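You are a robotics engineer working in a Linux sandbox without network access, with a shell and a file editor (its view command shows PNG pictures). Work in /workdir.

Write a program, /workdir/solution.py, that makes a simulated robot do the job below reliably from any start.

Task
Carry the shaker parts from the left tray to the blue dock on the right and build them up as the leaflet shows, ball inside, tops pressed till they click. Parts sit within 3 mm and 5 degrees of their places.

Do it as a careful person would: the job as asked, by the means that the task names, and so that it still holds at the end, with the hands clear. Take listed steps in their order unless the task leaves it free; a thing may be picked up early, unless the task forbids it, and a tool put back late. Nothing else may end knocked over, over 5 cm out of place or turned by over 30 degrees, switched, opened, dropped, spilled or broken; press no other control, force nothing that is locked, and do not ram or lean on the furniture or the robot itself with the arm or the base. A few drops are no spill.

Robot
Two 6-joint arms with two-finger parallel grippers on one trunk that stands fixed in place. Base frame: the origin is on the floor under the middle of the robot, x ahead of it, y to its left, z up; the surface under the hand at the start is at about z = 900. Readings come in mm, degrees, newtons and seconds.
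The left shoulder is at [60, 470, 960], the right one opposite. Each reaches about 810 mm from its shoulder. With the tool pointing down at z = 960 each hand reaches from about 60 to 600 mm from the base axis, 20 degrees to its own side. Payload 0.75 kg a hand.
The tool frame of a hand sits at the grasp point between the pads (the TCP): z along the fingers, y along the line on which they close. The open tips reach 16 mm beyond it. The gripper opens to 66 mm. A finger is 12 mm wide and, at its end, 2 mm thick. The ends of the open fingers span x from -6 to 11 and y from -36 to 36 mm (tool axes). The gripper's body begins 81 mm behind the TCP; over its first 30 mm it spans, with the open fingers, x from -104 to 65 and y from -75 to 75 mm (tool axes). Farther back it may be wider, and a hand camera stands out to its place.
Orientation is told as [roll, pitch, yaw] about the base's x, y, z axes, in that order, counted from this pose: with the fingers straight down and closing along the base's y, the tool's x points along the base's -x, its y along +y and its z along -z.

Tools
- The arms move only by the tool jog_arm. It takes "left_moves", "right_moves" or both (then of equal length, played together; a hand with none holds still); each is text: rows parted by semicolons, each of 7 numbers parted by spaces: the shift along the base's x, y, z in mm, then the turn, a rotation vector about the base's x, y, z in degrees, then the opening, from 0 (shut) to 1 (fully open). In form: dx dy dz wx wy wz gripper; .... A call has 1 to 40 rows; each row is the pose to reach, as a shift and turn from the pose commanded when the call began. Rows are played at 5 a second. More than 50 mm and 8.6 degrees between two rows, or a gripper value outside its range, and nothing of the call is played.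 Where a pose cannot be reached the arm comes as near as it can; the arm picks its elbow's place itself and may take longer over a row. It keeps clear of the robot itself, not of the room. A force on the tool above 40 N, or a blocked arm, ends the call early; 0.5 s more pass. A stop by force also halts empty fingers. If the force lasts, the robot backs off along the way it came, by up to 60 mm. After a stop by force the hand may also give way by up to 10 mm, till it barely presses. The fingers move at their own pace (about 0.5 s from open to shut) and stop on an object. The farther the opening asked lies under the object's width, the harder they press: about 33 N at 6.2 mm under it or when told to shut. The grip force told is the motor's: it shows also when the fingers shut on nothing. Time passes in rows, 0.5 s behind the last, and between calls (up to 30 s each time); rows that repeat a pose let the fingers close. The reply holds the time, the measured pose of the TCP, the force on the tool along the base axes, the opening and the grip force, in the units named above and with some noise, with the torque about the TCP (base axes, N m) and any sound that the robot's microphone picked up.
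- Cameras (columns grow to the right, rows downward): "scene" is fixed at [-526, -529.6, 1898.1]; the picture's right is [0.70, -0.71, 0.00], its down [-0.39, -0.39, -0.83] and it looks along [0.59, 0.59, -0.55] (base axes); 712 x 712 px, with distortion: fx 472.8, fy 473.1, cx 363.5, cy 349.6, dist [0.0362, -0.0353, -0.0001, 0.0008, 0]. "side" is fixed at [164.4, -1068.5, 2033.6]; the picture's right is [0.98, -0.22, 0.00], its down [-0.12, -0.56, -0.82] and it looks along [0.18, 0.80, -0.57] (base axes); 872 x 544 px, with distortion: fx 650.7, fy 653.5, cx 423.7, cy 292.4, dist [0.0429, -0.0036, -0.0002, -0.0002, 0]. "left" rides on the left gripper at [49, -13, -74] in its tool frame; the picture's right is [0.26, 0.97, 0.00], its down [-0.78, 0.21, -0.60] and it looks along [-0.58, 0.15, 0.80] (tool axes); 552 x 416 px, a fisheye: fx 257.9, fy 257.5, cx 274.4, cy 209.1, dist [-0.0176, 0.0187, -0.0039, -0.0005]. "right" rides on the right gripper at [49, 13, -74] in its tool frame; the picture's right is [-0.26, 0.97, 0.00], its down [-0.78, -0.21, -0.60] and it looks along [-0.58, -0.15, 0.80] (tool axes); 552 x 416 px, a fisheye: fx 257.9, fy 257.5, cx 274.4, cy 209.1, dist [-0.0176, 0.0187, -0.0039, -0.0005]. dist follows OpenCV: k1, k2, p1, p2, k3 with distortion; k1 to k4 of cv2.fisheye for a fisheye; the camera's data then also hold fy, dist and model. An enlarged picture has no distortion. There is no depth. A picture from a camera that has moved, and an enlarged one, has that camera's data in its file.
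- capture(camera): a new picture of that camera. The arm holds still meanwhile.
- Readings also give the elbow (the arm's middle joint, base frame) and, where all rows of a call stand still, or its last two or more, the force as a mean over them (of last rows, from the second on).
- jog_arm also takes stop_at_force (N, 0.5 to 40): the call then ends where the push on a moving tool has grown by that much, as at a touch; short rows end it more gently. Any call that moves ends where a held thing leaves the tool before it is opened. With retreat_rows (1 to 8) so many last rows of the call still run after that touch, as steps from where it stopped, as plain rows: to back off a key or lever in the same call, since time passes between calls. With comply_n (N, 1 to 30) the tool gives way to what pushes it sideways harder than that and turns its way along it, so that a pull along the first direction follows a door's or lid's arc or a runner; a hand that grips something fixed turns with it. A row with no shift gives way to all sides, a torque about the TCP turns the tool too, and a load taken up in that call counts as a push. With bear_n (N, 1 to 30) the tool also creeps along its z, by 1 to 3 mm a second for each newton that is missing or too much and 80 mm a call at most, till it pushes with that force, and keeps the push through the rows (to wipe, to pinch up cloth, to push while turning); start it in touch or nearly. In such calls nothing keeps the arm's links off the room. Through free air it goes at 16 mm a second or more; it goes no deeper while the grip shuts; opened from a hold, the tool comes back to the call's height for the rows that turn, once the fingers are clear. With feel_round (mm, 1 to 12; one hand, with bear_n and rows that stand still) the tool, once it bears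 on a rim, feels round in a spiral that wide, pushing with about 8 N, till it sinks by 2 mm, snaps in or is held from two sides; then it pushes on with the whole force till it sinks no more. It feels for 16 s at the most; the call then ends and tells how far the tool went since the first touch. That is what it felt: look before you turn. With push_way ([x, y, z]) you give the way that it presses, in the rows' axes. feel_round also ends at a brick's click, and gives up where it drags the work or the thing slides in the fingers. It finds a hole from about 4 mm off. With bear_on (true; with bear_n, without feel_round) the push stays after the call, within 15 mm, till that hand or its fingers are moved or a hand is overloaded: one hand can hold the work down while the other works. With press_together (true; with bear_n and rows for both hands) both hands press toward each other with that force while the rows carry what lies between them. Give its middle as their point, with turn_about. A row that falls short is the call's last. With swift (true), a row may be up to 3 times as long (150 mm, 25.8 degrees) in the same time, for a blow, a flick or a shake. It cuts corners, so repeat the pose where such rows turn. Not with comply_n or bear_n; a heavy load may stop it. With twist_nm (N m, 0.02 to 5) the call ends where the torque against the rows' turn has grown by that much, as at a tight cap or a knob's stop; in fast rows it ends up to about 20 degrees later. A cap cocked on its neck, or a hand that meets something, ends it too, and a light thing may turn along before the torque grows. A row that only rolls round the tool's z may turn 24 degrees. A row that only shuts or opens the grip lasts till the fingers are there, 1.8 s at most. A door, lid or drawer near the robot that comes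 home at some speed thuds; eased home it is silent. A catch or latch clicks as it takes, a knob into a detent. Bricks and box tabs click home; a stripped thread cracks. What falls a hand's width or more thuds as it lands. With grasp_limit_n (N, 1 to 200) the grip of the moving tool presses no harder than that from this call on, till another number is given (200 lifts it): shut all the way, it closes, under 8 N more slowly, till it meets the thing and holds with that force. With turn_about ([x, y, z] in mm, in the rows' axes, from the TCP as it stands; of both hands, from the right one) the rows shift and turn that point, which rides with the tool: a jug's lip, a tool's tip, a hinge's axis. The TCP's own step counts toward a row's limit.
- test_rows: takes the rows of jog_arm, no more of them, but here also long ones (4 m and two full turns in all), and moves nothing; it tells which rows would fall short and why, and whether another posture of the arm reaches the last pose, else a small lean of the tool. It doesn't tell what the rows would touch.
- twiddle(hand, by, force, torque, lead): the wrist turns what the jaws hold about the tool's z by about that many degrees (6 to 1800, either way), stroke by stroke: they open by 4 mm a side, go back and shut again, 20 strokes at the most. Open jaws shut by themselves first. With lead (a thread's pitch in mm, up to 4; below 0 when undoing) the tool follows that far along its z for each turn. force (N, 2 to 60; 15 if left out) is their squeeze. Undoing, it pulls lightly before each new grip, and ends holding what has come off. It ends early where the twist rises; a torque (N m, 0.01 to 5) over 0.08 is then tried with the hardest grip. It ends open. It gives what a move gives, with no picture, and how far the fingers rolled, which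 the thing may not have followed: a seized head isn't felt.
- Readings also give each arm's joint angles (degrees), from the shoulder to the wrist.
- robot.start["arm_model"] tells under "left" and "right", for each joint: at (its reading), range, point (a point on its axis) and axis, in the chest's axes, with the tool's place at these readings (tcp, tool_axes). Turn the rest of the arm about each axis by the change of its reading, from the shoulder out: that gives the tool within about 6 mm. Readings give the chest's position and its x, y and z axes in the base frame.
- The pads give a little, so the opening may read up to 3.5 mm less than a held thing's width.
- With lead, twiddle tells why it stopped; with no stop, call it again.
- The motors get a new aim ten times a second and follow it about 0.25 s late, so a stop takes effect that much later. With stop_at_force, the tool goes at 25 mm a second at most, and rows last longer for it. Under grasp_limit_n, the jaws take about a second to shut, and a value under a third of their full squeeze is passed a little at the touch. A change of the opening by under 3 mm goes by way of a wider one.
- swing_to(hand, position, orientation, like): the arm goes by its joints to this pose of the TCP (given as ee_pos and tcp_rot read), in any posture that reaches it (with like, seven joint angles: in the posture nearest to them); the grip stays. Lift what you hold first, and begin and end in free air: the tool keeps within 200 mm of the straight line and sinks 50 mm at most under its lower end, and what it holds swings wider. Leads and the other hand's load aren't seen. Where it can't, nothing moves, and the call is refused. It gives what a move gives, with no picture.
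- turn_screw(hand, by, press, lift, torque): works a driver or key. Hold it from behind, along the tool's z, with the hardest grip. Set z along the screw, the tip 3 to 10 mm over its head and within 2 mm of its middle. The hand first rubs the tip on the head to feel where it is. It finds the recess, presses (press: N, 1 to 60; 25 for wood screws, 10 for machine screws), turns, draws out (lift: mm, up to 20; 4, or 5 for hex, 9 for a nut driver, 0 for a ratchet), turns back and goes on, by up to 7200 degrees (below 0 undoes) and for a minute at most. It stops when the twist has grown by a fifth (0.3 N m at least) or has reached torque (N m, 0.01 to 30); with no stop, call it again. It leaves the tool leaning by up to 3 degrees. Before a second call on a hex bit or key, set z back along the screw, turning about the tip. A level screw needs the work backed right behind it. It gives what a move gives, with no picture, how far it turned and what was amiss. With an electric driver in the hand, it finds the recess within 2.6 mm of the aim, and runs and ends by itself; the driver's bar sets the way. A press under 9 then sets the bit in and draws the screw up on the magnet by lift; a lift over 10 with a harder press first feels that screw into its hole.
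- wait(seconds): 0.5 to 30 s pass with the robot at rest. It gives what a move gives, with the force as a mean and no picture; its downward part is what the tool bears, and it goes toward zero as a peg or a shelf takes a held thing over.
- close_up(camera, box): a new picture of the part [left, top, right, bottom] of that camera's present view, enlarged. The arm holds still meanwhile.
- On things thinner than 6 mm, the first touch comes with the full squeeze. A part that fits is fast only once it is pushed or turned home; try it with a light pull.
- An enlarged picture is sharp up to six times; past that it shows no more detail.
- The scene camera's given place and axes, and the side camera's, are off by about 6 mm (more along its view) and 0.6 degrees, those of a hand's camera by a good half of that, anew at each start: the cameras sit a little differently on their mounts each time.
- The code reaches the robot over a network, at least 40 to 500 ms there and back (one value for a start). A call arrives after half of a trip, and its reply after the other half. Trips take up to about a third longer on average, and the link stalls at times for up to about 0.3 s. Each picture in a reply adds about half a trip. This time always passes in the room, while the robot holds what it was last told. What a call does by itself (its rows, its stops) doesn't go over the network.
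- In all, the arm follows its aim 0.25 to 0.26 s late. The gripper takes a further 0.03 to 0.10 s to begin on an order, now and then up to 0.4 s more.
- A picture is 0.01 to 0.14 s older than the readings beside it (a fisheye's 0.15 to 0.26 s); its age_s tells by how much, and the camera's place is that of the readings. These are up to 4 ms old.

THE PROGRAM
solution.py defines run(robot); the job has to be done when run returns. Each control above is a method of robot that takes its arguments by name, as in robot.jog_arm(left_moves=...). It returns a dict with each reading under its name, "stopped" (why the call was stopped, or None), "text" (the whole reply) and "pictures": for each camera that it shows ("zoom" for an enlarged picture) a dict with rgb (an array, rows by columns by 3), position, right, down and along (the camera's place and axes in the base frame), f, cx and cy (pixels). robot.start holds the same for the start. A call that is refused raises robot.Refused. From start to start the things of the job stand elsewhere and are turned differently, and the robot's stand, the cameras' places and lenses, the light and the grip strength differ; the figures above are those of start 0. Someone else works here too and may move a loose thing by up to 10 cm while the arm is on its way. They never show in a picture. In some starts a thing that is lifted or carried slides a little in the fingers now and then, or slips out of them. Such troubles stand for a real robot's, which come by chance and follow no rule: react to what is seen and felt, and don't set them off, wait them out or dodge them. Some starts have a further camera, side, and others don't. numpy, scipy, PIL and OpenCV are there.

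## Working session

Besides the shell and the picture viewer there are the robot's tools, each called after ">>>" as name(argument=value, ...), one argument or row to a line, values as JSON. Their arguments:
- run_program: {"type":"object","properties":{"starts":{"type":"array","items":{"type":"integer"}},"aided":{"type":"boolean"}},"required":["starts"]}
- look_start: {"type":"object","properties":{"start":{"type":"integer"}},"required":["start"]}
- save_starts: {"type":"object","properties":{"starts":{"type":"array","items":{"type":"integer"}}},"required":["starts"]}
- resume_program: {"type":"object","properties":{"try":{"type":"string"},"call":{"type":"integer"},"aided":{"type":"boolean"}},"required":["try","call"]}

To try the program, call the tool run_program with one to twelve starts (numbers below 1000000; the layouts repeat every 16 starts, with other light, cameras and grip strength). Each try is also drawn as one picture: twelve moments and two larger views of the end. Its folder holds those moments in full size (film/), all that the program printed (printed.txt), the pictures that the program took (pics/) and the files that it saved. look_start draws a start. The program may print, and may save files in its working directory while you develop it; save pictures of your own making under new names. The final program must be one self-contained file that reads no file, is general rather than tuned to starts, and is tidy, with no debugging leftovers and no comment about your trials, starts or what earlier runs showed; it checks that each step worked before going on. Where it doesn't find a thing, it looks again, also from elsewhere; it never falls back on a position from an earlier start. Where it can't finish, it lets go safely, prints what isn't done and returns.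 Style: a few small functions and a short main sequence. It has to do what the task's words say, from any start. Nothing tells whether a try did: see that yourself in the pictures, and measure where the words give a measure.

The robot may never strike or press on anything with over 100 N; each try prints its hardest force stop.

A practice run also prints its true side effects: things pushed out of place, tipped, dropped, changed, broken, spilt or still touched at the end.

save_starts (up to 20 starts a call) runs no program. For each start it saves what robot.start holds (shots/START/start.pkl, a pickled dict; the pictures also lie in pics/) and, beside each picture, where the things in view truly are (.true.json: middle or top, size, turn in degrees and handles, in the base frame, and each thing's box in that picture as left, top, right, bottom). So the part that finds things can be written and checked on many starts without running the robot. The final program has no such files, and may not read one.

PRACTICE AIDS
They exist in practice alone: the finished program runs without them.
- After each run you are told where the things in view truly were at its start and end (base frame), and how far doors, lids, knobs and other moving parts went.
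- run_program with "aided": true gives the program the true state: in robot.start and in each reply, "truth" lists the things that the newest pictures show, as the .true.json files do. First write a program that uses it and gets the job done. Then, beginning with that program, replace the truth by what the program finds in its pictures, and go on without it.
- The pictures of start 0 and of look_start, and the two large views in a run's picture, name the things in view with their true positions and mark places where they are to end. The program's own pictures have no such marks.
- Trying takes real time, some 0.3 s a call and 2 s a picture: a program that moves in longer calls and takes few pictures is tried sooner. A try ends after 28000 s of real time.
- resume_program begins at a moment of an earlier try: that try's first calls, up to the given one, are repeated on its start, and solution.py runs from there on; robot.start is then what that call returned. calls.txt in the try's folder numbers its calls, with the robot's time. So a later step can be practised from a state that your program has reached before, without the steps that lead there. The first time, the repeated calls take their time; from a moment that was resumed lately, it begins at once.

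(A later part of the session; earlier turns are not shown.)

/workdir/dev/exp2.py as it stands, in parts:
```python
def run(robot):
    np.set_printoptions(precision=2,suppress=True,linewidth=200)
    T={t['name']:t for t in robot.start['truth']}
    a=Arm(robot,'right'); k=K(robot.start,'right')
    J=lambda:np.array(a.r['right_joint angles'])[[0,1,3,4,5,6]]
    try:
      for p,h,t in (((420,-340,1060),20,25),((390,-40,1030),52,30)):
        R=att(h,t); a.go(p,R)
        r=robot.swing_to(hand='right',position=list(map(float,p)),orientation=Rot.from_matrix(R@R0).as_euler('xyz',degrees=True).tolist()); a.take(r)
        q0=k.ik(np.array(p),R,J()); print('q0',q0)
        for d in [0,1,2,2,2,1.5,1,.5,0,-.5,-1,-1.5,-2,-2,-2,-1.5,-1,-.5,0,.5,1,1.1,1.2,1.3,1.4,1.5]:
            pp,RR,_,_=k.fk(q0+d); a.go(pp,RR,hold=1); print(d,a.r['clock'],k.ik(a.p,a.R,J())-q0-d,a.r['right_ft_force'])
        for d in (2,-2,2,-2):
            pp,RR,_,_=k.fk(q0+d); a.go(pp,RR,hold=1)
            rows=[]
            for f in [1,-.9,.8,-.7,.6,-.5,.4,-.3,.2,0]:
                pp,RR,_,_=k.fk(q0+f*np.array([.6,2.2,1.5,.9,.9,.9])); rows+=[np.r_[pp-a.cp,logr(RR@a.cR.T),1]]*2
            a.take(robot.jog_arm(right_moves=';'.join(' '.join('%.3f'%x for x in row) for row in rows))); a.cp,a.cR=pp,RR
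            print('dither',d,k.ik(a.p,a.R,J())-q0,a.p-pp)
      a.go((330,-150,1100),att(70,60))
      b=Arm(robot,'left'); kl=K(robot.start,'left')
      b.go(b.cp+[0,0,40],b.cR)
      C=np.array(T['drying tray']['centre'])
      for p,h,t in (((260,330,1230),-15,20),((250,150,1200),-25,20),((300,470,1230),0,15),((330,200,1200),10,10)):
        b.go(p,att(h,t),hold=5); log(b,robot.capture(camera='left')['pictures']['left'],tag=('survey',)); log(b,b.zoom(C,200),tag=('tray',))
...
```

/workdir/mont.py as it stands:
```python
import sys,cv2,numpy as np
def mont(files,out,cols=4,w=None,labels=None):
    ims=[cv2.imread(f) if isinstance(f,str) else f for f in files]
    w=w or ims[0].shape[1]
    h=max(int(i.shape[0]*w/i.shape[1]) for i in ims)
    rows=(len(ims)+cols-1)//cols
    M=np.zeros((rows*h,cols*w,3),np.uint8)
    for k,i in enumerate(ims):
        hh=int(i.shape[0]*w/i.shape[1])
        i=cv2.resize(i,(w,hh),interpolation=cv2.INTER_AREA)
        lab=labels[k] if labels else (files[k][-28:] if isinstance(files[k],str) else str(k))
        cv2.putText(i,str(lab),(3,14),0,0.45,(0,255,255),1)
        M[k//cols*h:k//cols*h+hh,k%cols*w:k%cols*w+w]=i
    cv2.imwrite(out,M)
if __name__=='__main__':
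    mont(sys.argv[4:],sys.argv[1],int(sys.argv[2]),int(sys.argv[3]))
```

View /workdir/v/a.png

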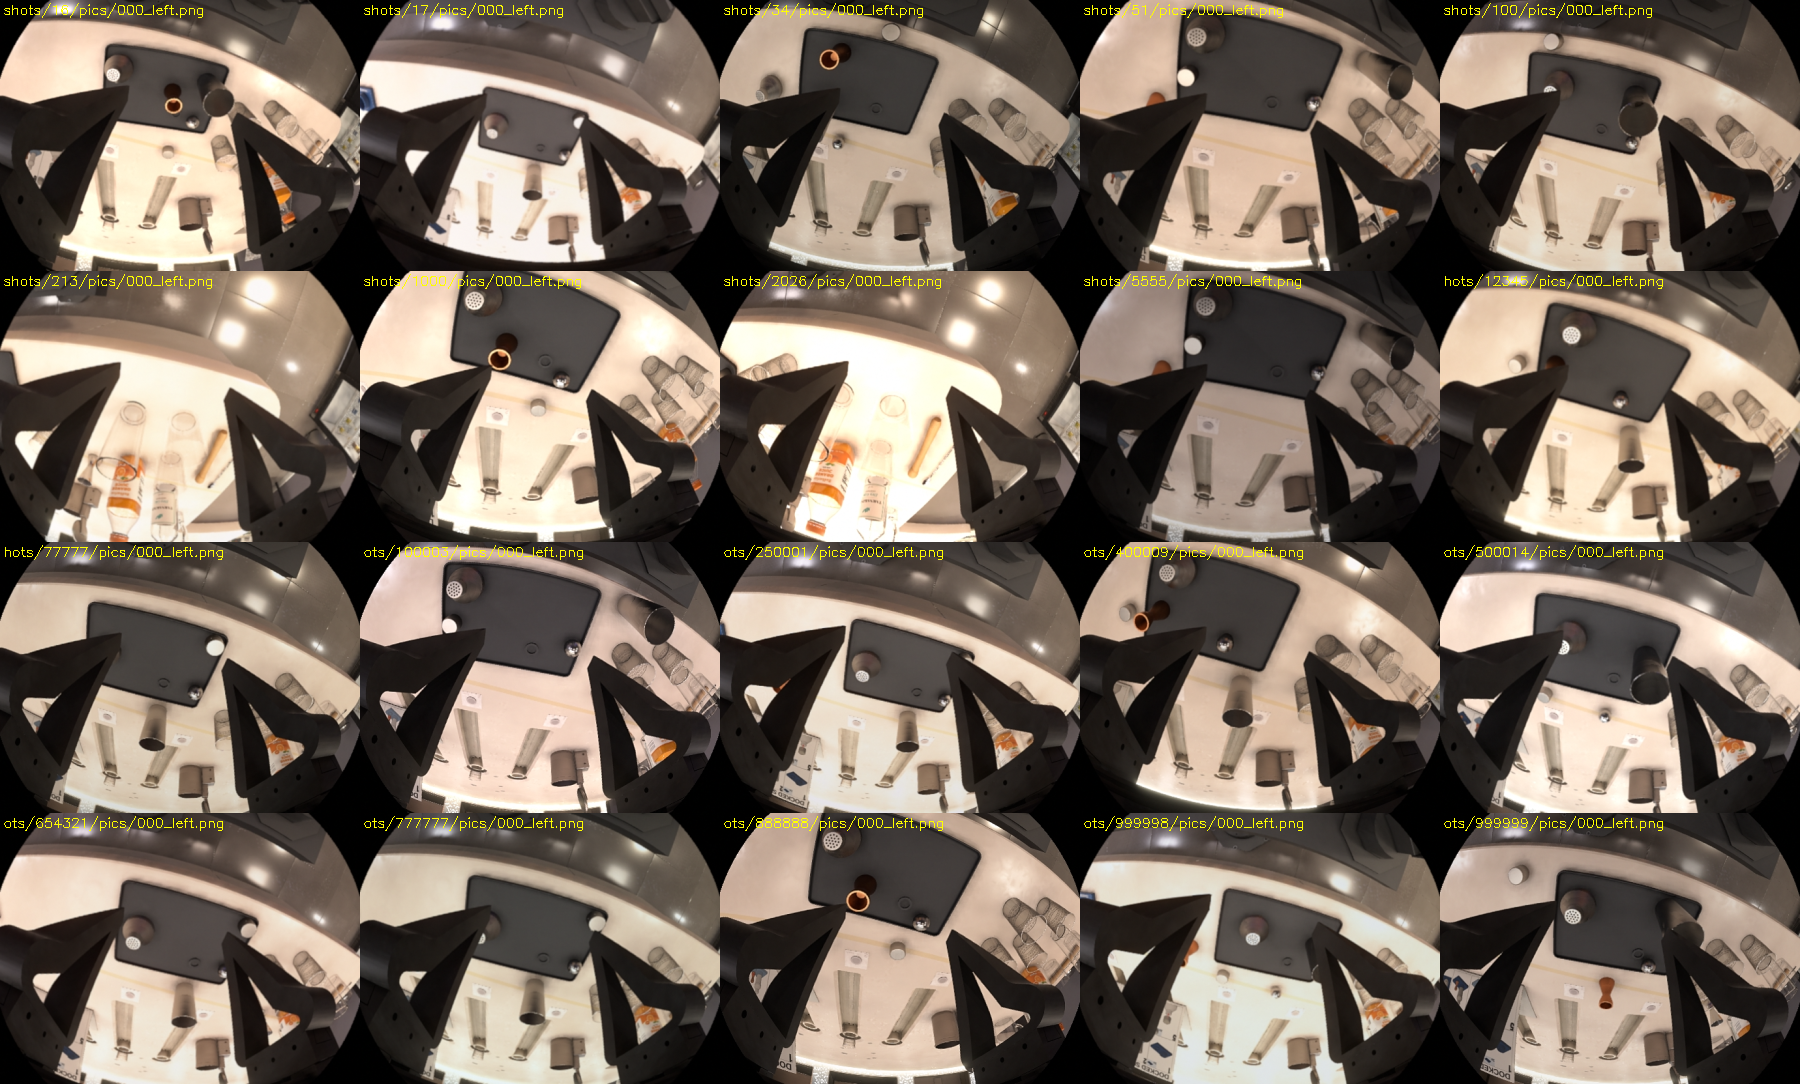

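```bash
cd /workdir; python - <<'E'
s=open('dev/exp2.py').read()
s=s.replace("[0,1,2,2,2,1.5,1,.5,0,-.5,-1,-1.5,-2,-2,-2,-1.5,-1,-.5,0,.5,1,1.1,1.2,1.3,1.4,1.5]","[1,2,0,-1,-2,0,1,2]").replace("[.6,2.2,1.5,.9,.9,.9]","[.4,1.5,-.9,.6,.6,.6]").replace("print(","P(")
s="def P(*a): print(*a,file=open('out.txt','a'))\n"+s
open('dev/exp2.py','w').write(s)
E
cat dev/base.py dev/exp2.py > solution.py
```

```text
(no output)
```

>>> run_program(
  starts=[0,1],
  aided=true,
)

```text
start 0: the program crashed; ended at 65 s after 32 calls; force stops 0; side effects: none; picture: runs/007_start0/film.png
truly, at the start (base frame, mm): shaker tin middle [351.0, 403.0, 957.0], turned -86.0 degrees; chilling ball middle [452.0, 402.0, 920.0], turned -67.0 degrees; copper jigger middle [394.0, 336.0, 939.0], turned 103.0 degrees; strainer top middle [365.0, 209.0, 930.0], turned -6.0 degrees; shaker cap middle [574.0, 373.0, 911.0], turned 25.0 degrees; drying tray middle [402.0, 311.0, 906.0], turned -86.0 degrees; plastic cup middle [400.0, 510.0, 944.0], turned -90.0 degrees; shaker dock middle [420.0, -370.0, 920.0], turned -90.0 degrees; plastic cup middle [510.0, 510.0, 944.0], turned 10.0 degrees; plastic cup middle [360.0, 610.0, 944.0], turned 60.0 degrees; plastic cup middle [470.0, 600.0, 944.0], turned -40.0 degrees; lane two send button middle [621.0, 202.0, 902.0], slid to -0.0 (shut 0.0, open 2.0); lane one send button middle [650.0, 437.0, 902.0], slid to -0.0 (shut 0.0, open 2.0); lane five send button middle [629.0, -494.0, 902.0], slid to -0.0 (shut 0.0, open 2.0); sponge middle [370.0, -810.0, 916.0]; jigger middle [600.0, 630.0, 944.0], turned -90.0 degrees
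truly, at the end (base frame, mm): shaker tin middle [351.0, 403.0, 957.0], turned -86.0 degrees; chilling ball middle [452.0, 402.0, 920.0], turned -67.0 degrees; copper jigger middle [394.0, 336.0, 939.0], turned 103.0 degrees; strainer top middle [365.0, 209.0, 930.0], turned -6.0 degrees; shaker cap middle [574.0, 373.0, 911.0], turned 25.0 degrees; drying tray middle [402.0, 311.0, 906.0], turned -86.0 degrees; lane three send button middle [607.0, -30.0, 902.0], slid to -0.0 (shut 0.0, open 2.0); plastic cup middle [400.0, 510.0, 944.0], turned -90.0 degrees; plastic cup middle [510.0, 510.0, 944.0], turned 10.0 degrees; plastic cup middle [360.0, 610.0, 944.0], turned 60.0 degrees; lane four send button middle [611.0, -261.0, 902.0], slid to -0.0 (shut 0.0, open 2.0); leaflet middle [739.0, -137.0, 1033.0], turned -93.0 degrees; plastic cup middle [470.0, 600.0, 944.0], turned -40.0 degrees; shaker dock middle [420.0, -370.0, 920.0], turned -90.0 degrees; lane two send button middle [621.0, 202.0, 902.0], slid to -0.0 (shut 0.0, open 2.0); lane one send button middle [650.0, 437.0, 902.0], slid to -0.0 (shut 0.0, open 2.0)
truly, parts that move: lane two send button slides from 0 (shut) to 2 (open) mm: -0 at the start, -0 to -0 on the way, -0 at the end; lane one send button slides from 0 (shut) to 2 (open) mm: -0 at the start, -0 to -0 on the way, -0 at the end; lane five send button slides from 0 (shut) to 2 (open) mm: -0 at the start, -0 to -0 on the way, -0 at the end; lane four send button slides from 0 (shut) to 2 (open) mm: -0 at the start, -0 to -0 on the way, -0 at the end; lane three send button slides from 0 (shut) to 2 (open) mm: -0 at the start, -0 to -0 on the way, -0 at the end
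Traceback (most recent call last):
  File "solution.py", line 82, in run
    a.take(robot.jog_arm(right_moves=';'.join(' '.join('%.3f'%x for x in row) for row in rows))); a.cp,a.cR=pp,RR
           ~~~~~~~~~~~~~^^^^^^^^^^^^^^^^^^^^^^^^^^^^^^^^^^^^^^^^^^^^^^^^^^^^^^^^^^^^^^^^^^^^^^^
Refused: row 1 steps farther than a row can; nothing moved

start 1: the program crashed; ended at 53 s after 32 calls; force stops 0; side effects: none; picture: runs/007_start1/film.png
truly, at the start (base frame, mm): shaker tin middle [588.0, 390.0, 953.0], turned 57.0 degrees; chilling ball middle [487.0, 454.0, 920.0], turned 18.0 degrees; copper jigger middle [537.0, 42.0, 935.0], turned 157.0 degrees; strainer top middle [447.0, 254.0, 930.0], turned -135.0 degrees; shaker cap middle [376.0, 454.0, 915.0], turned 140.0 degrees; drying tray middle [447.0, 341.0, 906.0], turned -90.0 degrees; plastic cup middle [450.0, 560.0, 944.0], turned -90.0 degrees; shaker dock middle [470.0, -320.0, 920.0], turned -90.0 degrees; plastic cup middle [560.0, 560.0, 944.0], turned 10.0 degrees; plastic cup middle [410.0, 660.0, 944.0], turned 60.0 degrees; lane two send button middle [671.0, 252.0, 902.0], slid to -0.0 (shut 0.0, open 2.0); sponge middle [420.0, -760.0, 916.0]; plastic cup middle [520.0, 650.0, 944.0], turned -40.0 degrees; lane one send button middle [700.0, 487.0, 902.0], slid to -0.0 (shut 0.0, open 2.0)
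truly, at the end (base frame, mm): shaker tin middle [588.0, 390.0, 953.0], turned 57.0 degrees; chilling ball middle [487.0, 454.0, 920.0], turned 18.0 degrees; copper jigger middle [537.0, 42.0, 935.0], turned 157.0 degrees; strainer top middle [447.0, 254.0, 930.0], turned -135.0 degrees; shaker cap middle [376.0, 454.0, 915.0], turned 140.0 degrees; drying tray middle [447.0, 341.0, 906.0], turned -90.0 degrees; lane three send button middle [657.0, 20.0, 902.0], slid to -0.0 (shut 0.0, open 2.0); shaker dock middle [470.0, -320.0, 920.0], turned -90.0 degrees; plastic cup middle [450.0, 560.0, 944.0], turned -90.0 degrees; lane four send button middle [661.0, -211.0, 902.0], slid to -0.0 (shut 0.0, open 2.0); plastic cup middle [560.0, 560.0, 944.0], turned 10.0 degrees; plastic cup middle [410.0, 660.0, 944.0], turned 60.0 degrees; lane two send button middle [671.0, 252.0, 902.0], slid to -0.0 (shut 0.0, open 2.0); plastic cup middle [520.0, 650.0, 944.0], turned -40.0 degrees; lane one send button middle [700.0, 487.0, 902.0], slid to -0.0 (shut 0.0, open 2.0)
truly, parts that move: lane two send button slides from 0 (shut) to 2 (open) mm: -0 at the start, -0 to -0 on the way, -0 at the end; lane one send button slides from 0 (shut) to 2 (open) mm: -0 at the start, -0 to -0 on the way, -0 at the end; lane four send button slides from 0 (shut) to 2 (open) mm: -0 at the start, -0 to -0 on the way, -0 at the end; lane five send button slides from 0 (shut) to 2 (open) mm: -0 at the start, -0 to -0 on the way, -0 at the end; lane three send button slides from 0 (shut) to 2 (open) mm: -0 at the start, -0 to -0 on the way, -0 at the end
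Traceback (most recent call last):
  File "solution.py", line 82, in run
    a.take(robot.jog_arm(right_moves=';'.join(' '.join('%.3f'%x for x in row) for row in rows))); a.cp,a.cR=pp,RR
           ~~~~~~~~~~~~~^^^^^^^^^^^^^^^^^^^^^^^^^^^^^^^^^^^^^^^^^^^^^^^^^^^^^^^^^^^^^^^^^^^^^^^
Refused: row 1 steps farther than a row can; nothing moved
```

```bash
cd /workdir; cat runs/007_start0/out.txt; grep -E "^(dither|q0|STOP) " runs/007_start1/out.txt;  python mont.py v/a.png 8 240 $(ls runs/007_start0/pics/*.png | tail -n +5) $(ls runs/007_start1/pics/*.png | tail -n +13)
```

```text
q0 [ 19.81 -11.34 106.07   0.1   60.31  -0.26]
1 5.2 [ 0.24 -0.04 -0.   -0.59 -0.18  0.59] [0.5, -0.1, 2.6]
2 6.5 [-0.06  0.06  0.07 -0.35 -0.22  0.2 ] [0.8, -1.1, 2.5]
0 8.0 [ 0.18  1.7   0.8  -0.17  0.31  0.43] [-0.8, -0.3, -3.5]
-1 9.3 [0.05 1.83 0.62 0.16 0.42 0.2 ] [0.0, 0.3, -3.9]
-2 10.7 [0.11 1.8  0.72 0.03 0.17 0.22] [0.1, 0.5, -3.6]
0 12.2 [-0.15  0.25 -0.11  0.14 -0.04 -0.11] [0.5, -0.4, 1.5]
1 13.5 [ 0.24  0.12  0.02 -0.54 -0.16  0.49] [1.9, 1.0, 2.3]
2 14.8 [-0.29 -0.01  0.04 -0.01 -0.21 -0.28] [1.5, -0.4, 2.2]
dither 2 [-0.09  0.85  0.36  0.04  0.09 -0.1 ] [ 0.  -0.5 -8.2]
dither -2 [-0.05  0.79  0.47  0.11  0.14  0.17] [-0.8 -0.3 -8.6]
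dither 2 [ 0.01  0.81  0.48 -0.03  0.21 -0.16] [-1.  -0.4 -8.9]
dither -2 [ 0.01  0.97 -0.   -0.17  0.23  0.19] [ 1.  -0.1 -6.8]
q0 [52.61 16.73 78.44 -0.37 54.86  0.69]
1 46.6 [-0.13  0.14  0.27 -0.06 -0.34 -0.03] [0.9, 0.8, 2.1]
2 47.9 [-0.09  0.13  0.19 -0.12 -0.13 -0.08] [1.0, 1.5, 1.9]
0 49.5 [ 0.05  2.2   1.    0.32  0.3  -0.04] [-0.1, -0.2, -3.8]
-1 50.8 [ 0.13  2.18  1.36  0.22 -0.05  0.1 ] [-0.9, -0.2, -3.4]
-2 52.1 [ 0.21  2.11  1.42  0.18 -0.13 -0.01] [-1.0, 1.1, -4.3]
0 53.6 [-0.09  0.05  0.59 -0.25 -0.44 -0.01] [0.6, 1.5, 2.5]
1 55.0 [-0.14  0.24  0.13 -0.23 -0.1  -0.03] [1.2, 1.0, 2.4]
2 56.3 [-0.07  0.4   0.11 -0.35 -0.13  0.08] [1.1, -0.2, 1.1]
dither 2 [ 0.02  1.43  0.18 -0.1   0.49  0.26] [ -0.3  -0.5 -15.6]
q0 [ 19.81 -11.34 106.07   0.09  60.31  -0.26]
dither 2 [0.05 0.83 0.39 0.11 0.18 0.17] [-0.8  0.4 -8.4]
dither -2 [-0.01  0.56  0.58  0.05  0.06 -0.13] [-1.3 -0.4 -7.7]
dither 2 [-0.05  0.95  0.32 -0.1   0.34  0.  ] [-0.4 -0.8 -8.9]
dither -2 [ 0.06  0.76  0.41 -0.15  0.23  0.12] [-0.9 -0.4 -8.1]
q0 [52.6  16.74 78.43 -0.37 54.87  0.7 ]
dither 2 [ 0.02  1.21  0.52 -0.1   0.17  0.44] [ -0.6  -0.9 -15.3]Traceback (most recent call last):
  File "/workdir/mont.py", line 16, in <module>
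    mont(sys.argv[4:],sys.argv[1],int(sys.argv[2]),int(sys.argv[3]))
    ~~~~^^^^^^^^^^^^^^^^^^^^^^^^^^^^^^^^^^^^^^^^^^^^^^^^^^^^^^^^^^^^
  File "/workdir/mont.py", line 5, in mont
    h=max(int(i.shape[0]*w/i.shape[1]) for i in ims)
ValueError: max() iterable argument is empty
```

View /workdir/v/a.png

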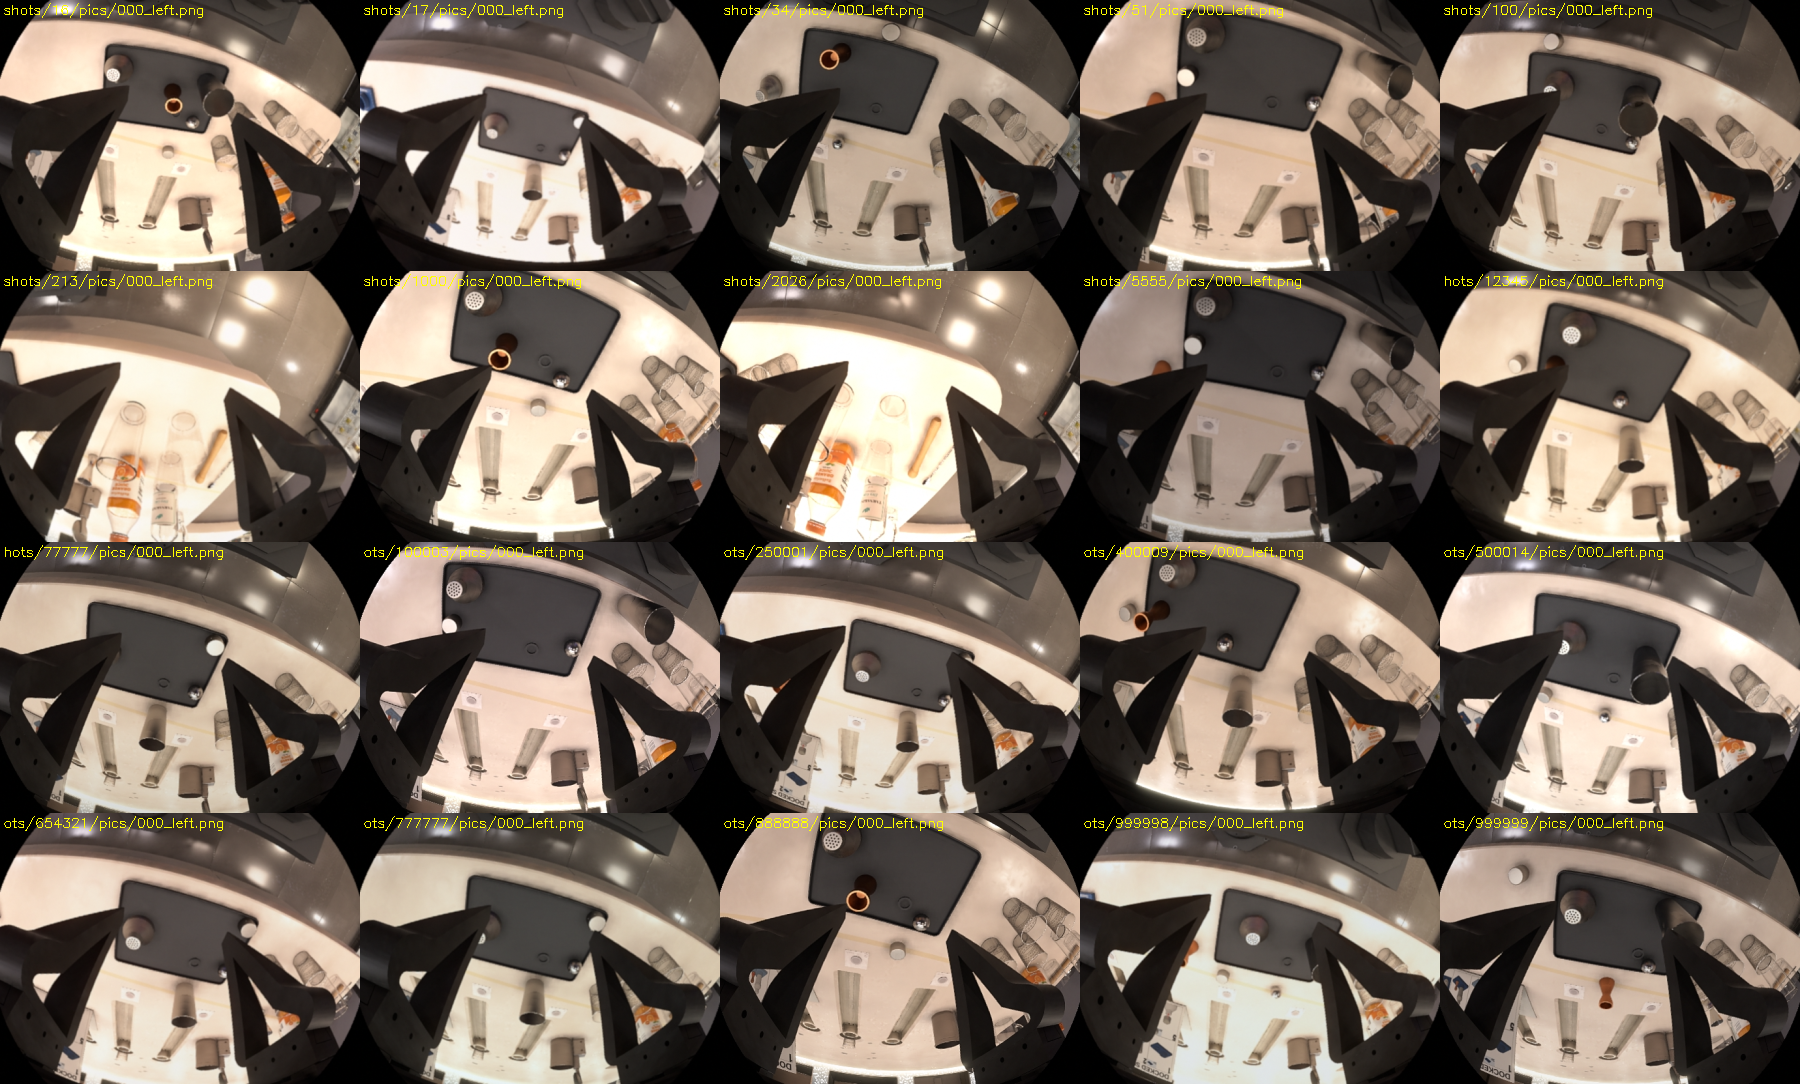

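```bash
cd /workdir; rm v/*; python - <<'E'
s=open('dev/exp2.py').read()
s=s.replace("(((420,-340,1060),20,25),((390,-40,1030),52,30))","()")
open('dev/exp2.py','w').write(s)
E
cat dev/base.py dev/exp2.py > solution.py
```

```text
(no output)
```

>>> run_program(
  starts=[0,1],
  aided=true,
)

```text
start 0: the program ran to its end; ended at 114 s after 62 calls; force stops 0; side effects: none; picture: runs/008_start0/film.png
truly, at the start (base frame, mm): shaker tin middle [351.0, 403.0, 957.0], turned -86.0 degrees; chilling ball middle [452.0, 402.0, 920.0], turned -67.0 degrees; copper jigger middle [394.0, 336.0, 939.0], turned 103.0 degrees; strainer top middle [365.0, 209.0, 930.0], turned -6.0 degrees; shaker cap middle [574.0, 373.0, 911.0], turned 25.0 degrees; drying tray middle [402.0, 311.0, 906.0], turned -86.0 degrees; plastic cup middle [400.0, 510.0, 944.0], turned -90.0 degrees; shaker dock middle [420.0, -370.0, 920.0], turned -90.0 degrees; plastic cup middle [510.0, 510.0, 944.0], turned 10.0 degrees; plastic cup middle [360.0, 610.0, 944.0], turned 60.0 degrees; plastic cup middle [470.0, 600.0, 944.0], turned -40.0 degrees; lane two send button middle [621.0, 202.0, 902.0], slid to -0.0 (shut 0.0, open 2.0); lane one send button middle [650.0, 437.0, 902.0], slid to -0.0 (shut 0.0, open 2.0); lane five send button middle [629.0, -494.0, 902.0], slid to -0.0 (shut 0.0, open 2.0); sponge middle [370.0, -810.0, 916.0]; jigger middle [600.0, 630.0, 944.0], turned -90.0 degrees
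truly, at the end (base frame, mm): shaker tin middle [351.0, 403.0, 957.0], turned -86.0 degrees; chilling ball middle [452.0, 402.0, 920.0], turned -67.0 degrees; copper jigger middle [394.0, 336.0, 939.0], turned 103.0 degrees; strainer top middle [365.0, 209.0, 930.0], turned -6.0 degrees; shaker cap middle [574.0, 373.0, 911.0], turned 25.0 degrees; drying tray middle [402.0, 311.0, 906.0], turned -86.0 degrees; shaker dock middle [420.0, -370.0, 920.0], turned -90.0 degrees; lane two send button middle [621.0, 202.0, 902.0], slid to -0.0 (shut 0.0, open 2.0); lane three send button middle [607.0, -30.0, 902.0], slid to -0.0 (shut 0.0, open 2.0); lane four send button middle [611.0, -261.0, 902.0], slid to -0.0 (shut 0.0, open 2.0); plastic cup middle [400.0, 510.0, 944.0], turned -90.0 degrees; leaflet middle [739.0, -137.0, 1033.0], turned -93.0 degrees; plastic cup middle [510.0, 510.0, 944.0], turned 10.0 degrees
truly, parts that move: lane two send button slides from 0 (shut) to 2 (open) mm: -0 at the start, -0 to -0 on the way, -0 at the end; lane one send button slides from 0 (shut) to 2 (open) mm: -0 at the start, -0 to -0 on the way, -0 at the end; lane five send button slides from 0 (shut) to 2 (open) mm: -0 at the start, -0 to -0 on the way, -0 at the end; lane four send button slides from 0 (shut) to 2 (open) mm: -0 at the start, -0 to -0 on the way, -0 at the end; lane three send button slides from 0 (shut) to 2 (open) mm: -0 at the start, -0 to -0 on the way, -0 at the end

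start 1: the program ran to its end; ended at 88 s after 62 calls; force stops 0; side effects: none; picture: runs/008_start1/film.png
truly, at the start (base frame, mm): shaker tin middle [588.0, 390.0, 953.0], turned 57.0 degrees; chilling ball middle [487.0, 454.0, 920.0], turned 18.0 degrees; copper jigger middle [537.0, 42.0, 935.0], turned 157.0 degrees; strainer top middle [447.0, 254.0, 930.0], turned -135.0 degrees; shaker cap middle [376.0, 454.0, 915.0], turned 140.0 degrees; drying tray middle [447.0, 341.0, 906.0], turned -90.0 degrees; plastic cup middle [450.0, 560.0, 944.0], turned -90.0 degrees; shaker dock middle [470.0, -320.0, 920.0], turned -90.0 degrees; plastic cup middle [560.0, 560.0, 944.0], turned 10.0 degrees; plastic cup middle [410.0, 660.0, 944.0], turned 60.0 degrees; lane two send button middle [671.0, 252.0, 902.0], slid to -0.0 (shut 0.0, open 2.0); sponge middle [420.0, -760.0, 916.0]; plastic cup middle [520.0, 650.0, 944.0], turned -40.0 degrees; lane one send button middle [700.0, 487.0, 902.0], slid to -0.0 (shut 0.0, open 2.0)
truly, at the end (base frame, mm): shaker tin middle [588.0, 390.0, 953.0], turned 57.0 degrees; chilling ball middle [487.0, 454.0, 920.0], turned 18.0 degrees; copper jigger middle [537.0, 42.0, 935.0], turned 157.0 degrees; strainer top middle [447.0, 254.0, 930.0], turned -135.0 degrees; shaker cap middle [376.0, 454.0, 915.0], turned 140.0 degrees; drying tray middle [447.0, 341.0, 906.0], turned -90.0 degrees; shaker dock middle [470.0, -320.0, 920.0], turned -90.0 degrees; plastic cup middle [450.0, 560.0, 944.0], turned -90.0 degrees; lane four send button middle [661.0, -211.0, 902.0], slid to -0.0 (shut 0.0, open 2.0); lane two send button middle [671.0, 252.0, 902.0], slid to -0.0 (shut 0.0, open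 2.0); lane three send button middle [657.0, 20.0, 902.0], slid to -0.0 (shut 0.0, open 2.0); plastic cup middle [560.0, 560.0, 944.0], turned 10.0 degrees
truly, parts that move: lane two send button slides from 0 (shut) to 2 (open) mm: -0 at the start, -0 to -0 on the way, -0 at the end; lane one send button slides from 0 (shut) to 2 (open) mm: -0 at the start, -0 to -0 on the way, -0 at the end; lane four send button slides from 0 (shut) to 2 (open) mm: -0 at the start, -0 to -0 on the way, -0 at the end; lane three send button slides from 0 (shut) to 2 (open) mm: -0 at the start, -0 to -0 on the way, -0 at the end; shaker lid turns from 0 (shut) to 100 (open) degrees: 100 at the start, 100 to 100 on the way, 100 at the end
```

```bash
cd /workdir; python mont.py v/a.png 8 240 $(ls runs/008_start0/pics/*.png | tail -n +5) $(ls runs/008_start1/pics/*.png | tail -n +13)
```

```text
(no output)
```

View /workdir/v/a.png

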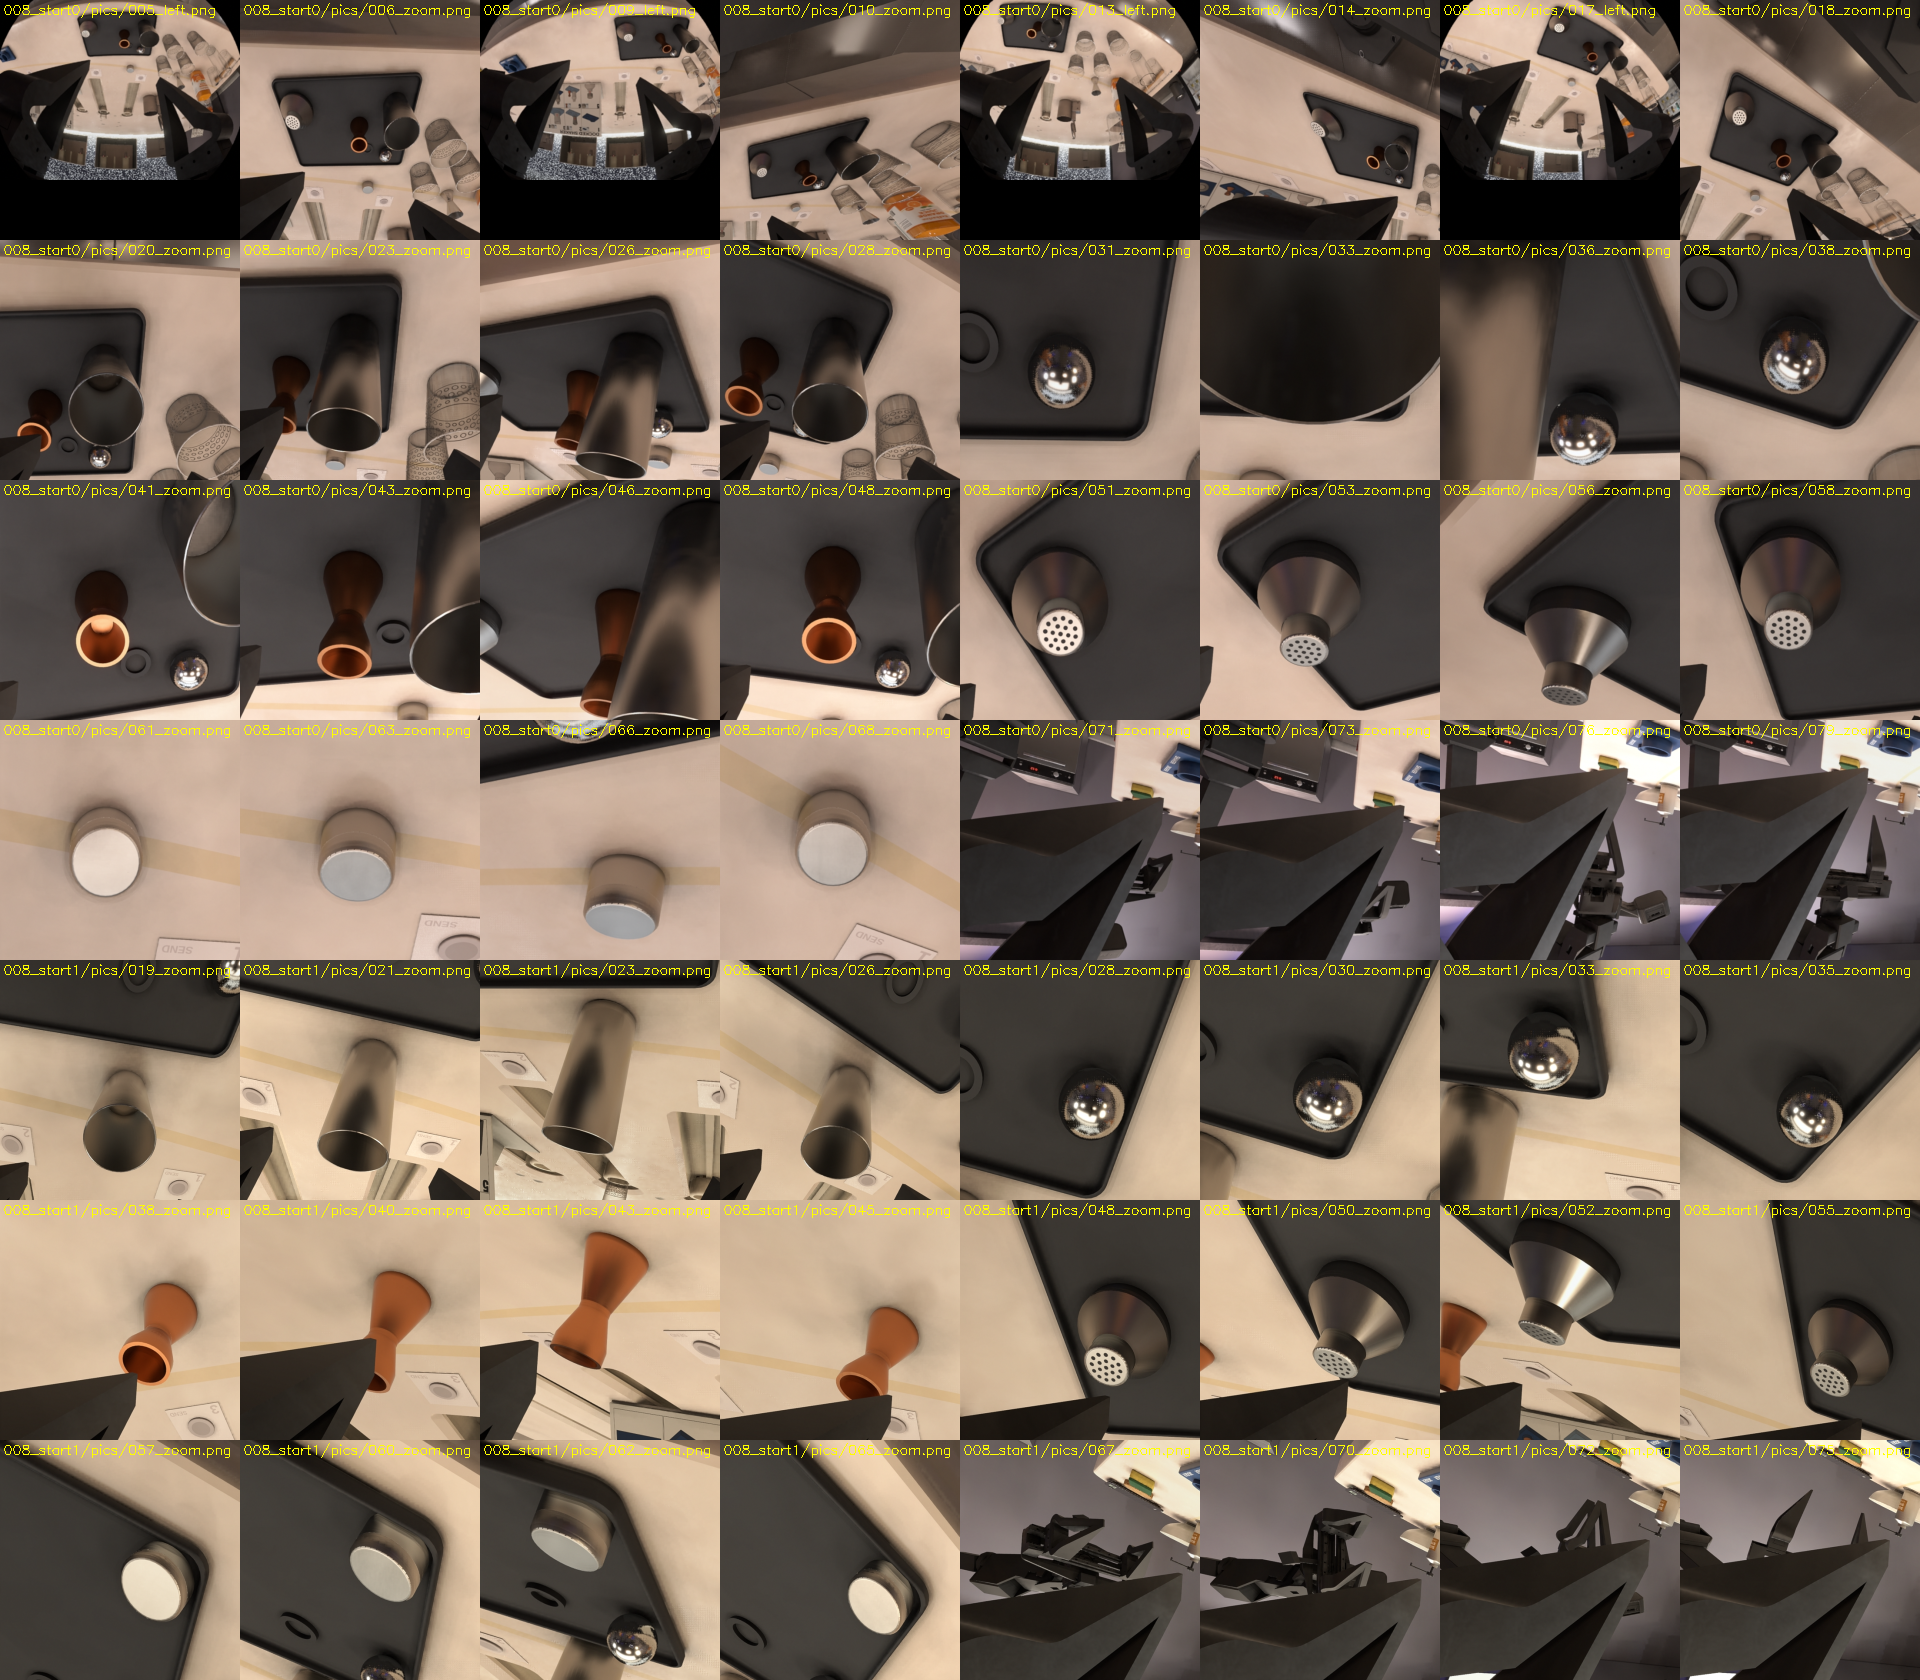

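```bash
cd /workdir; python - <<'E'
import cv2,numpy as np
from mont import mont
f=['0/pics/056','1/pics/043','1/pics/023','0/pics/066','1/pics/062','1/pics/028']
ims=[]
for x in f:
    i=cv2.imread(f'runs/008_start{x}_zoom.png'); ims.append((255*(i/255.)**.7).astype(np.uint8)[::-1,::-1].copy())
mont(ims,'v/a.png',3,552)
E
```

```text
(no output)
```

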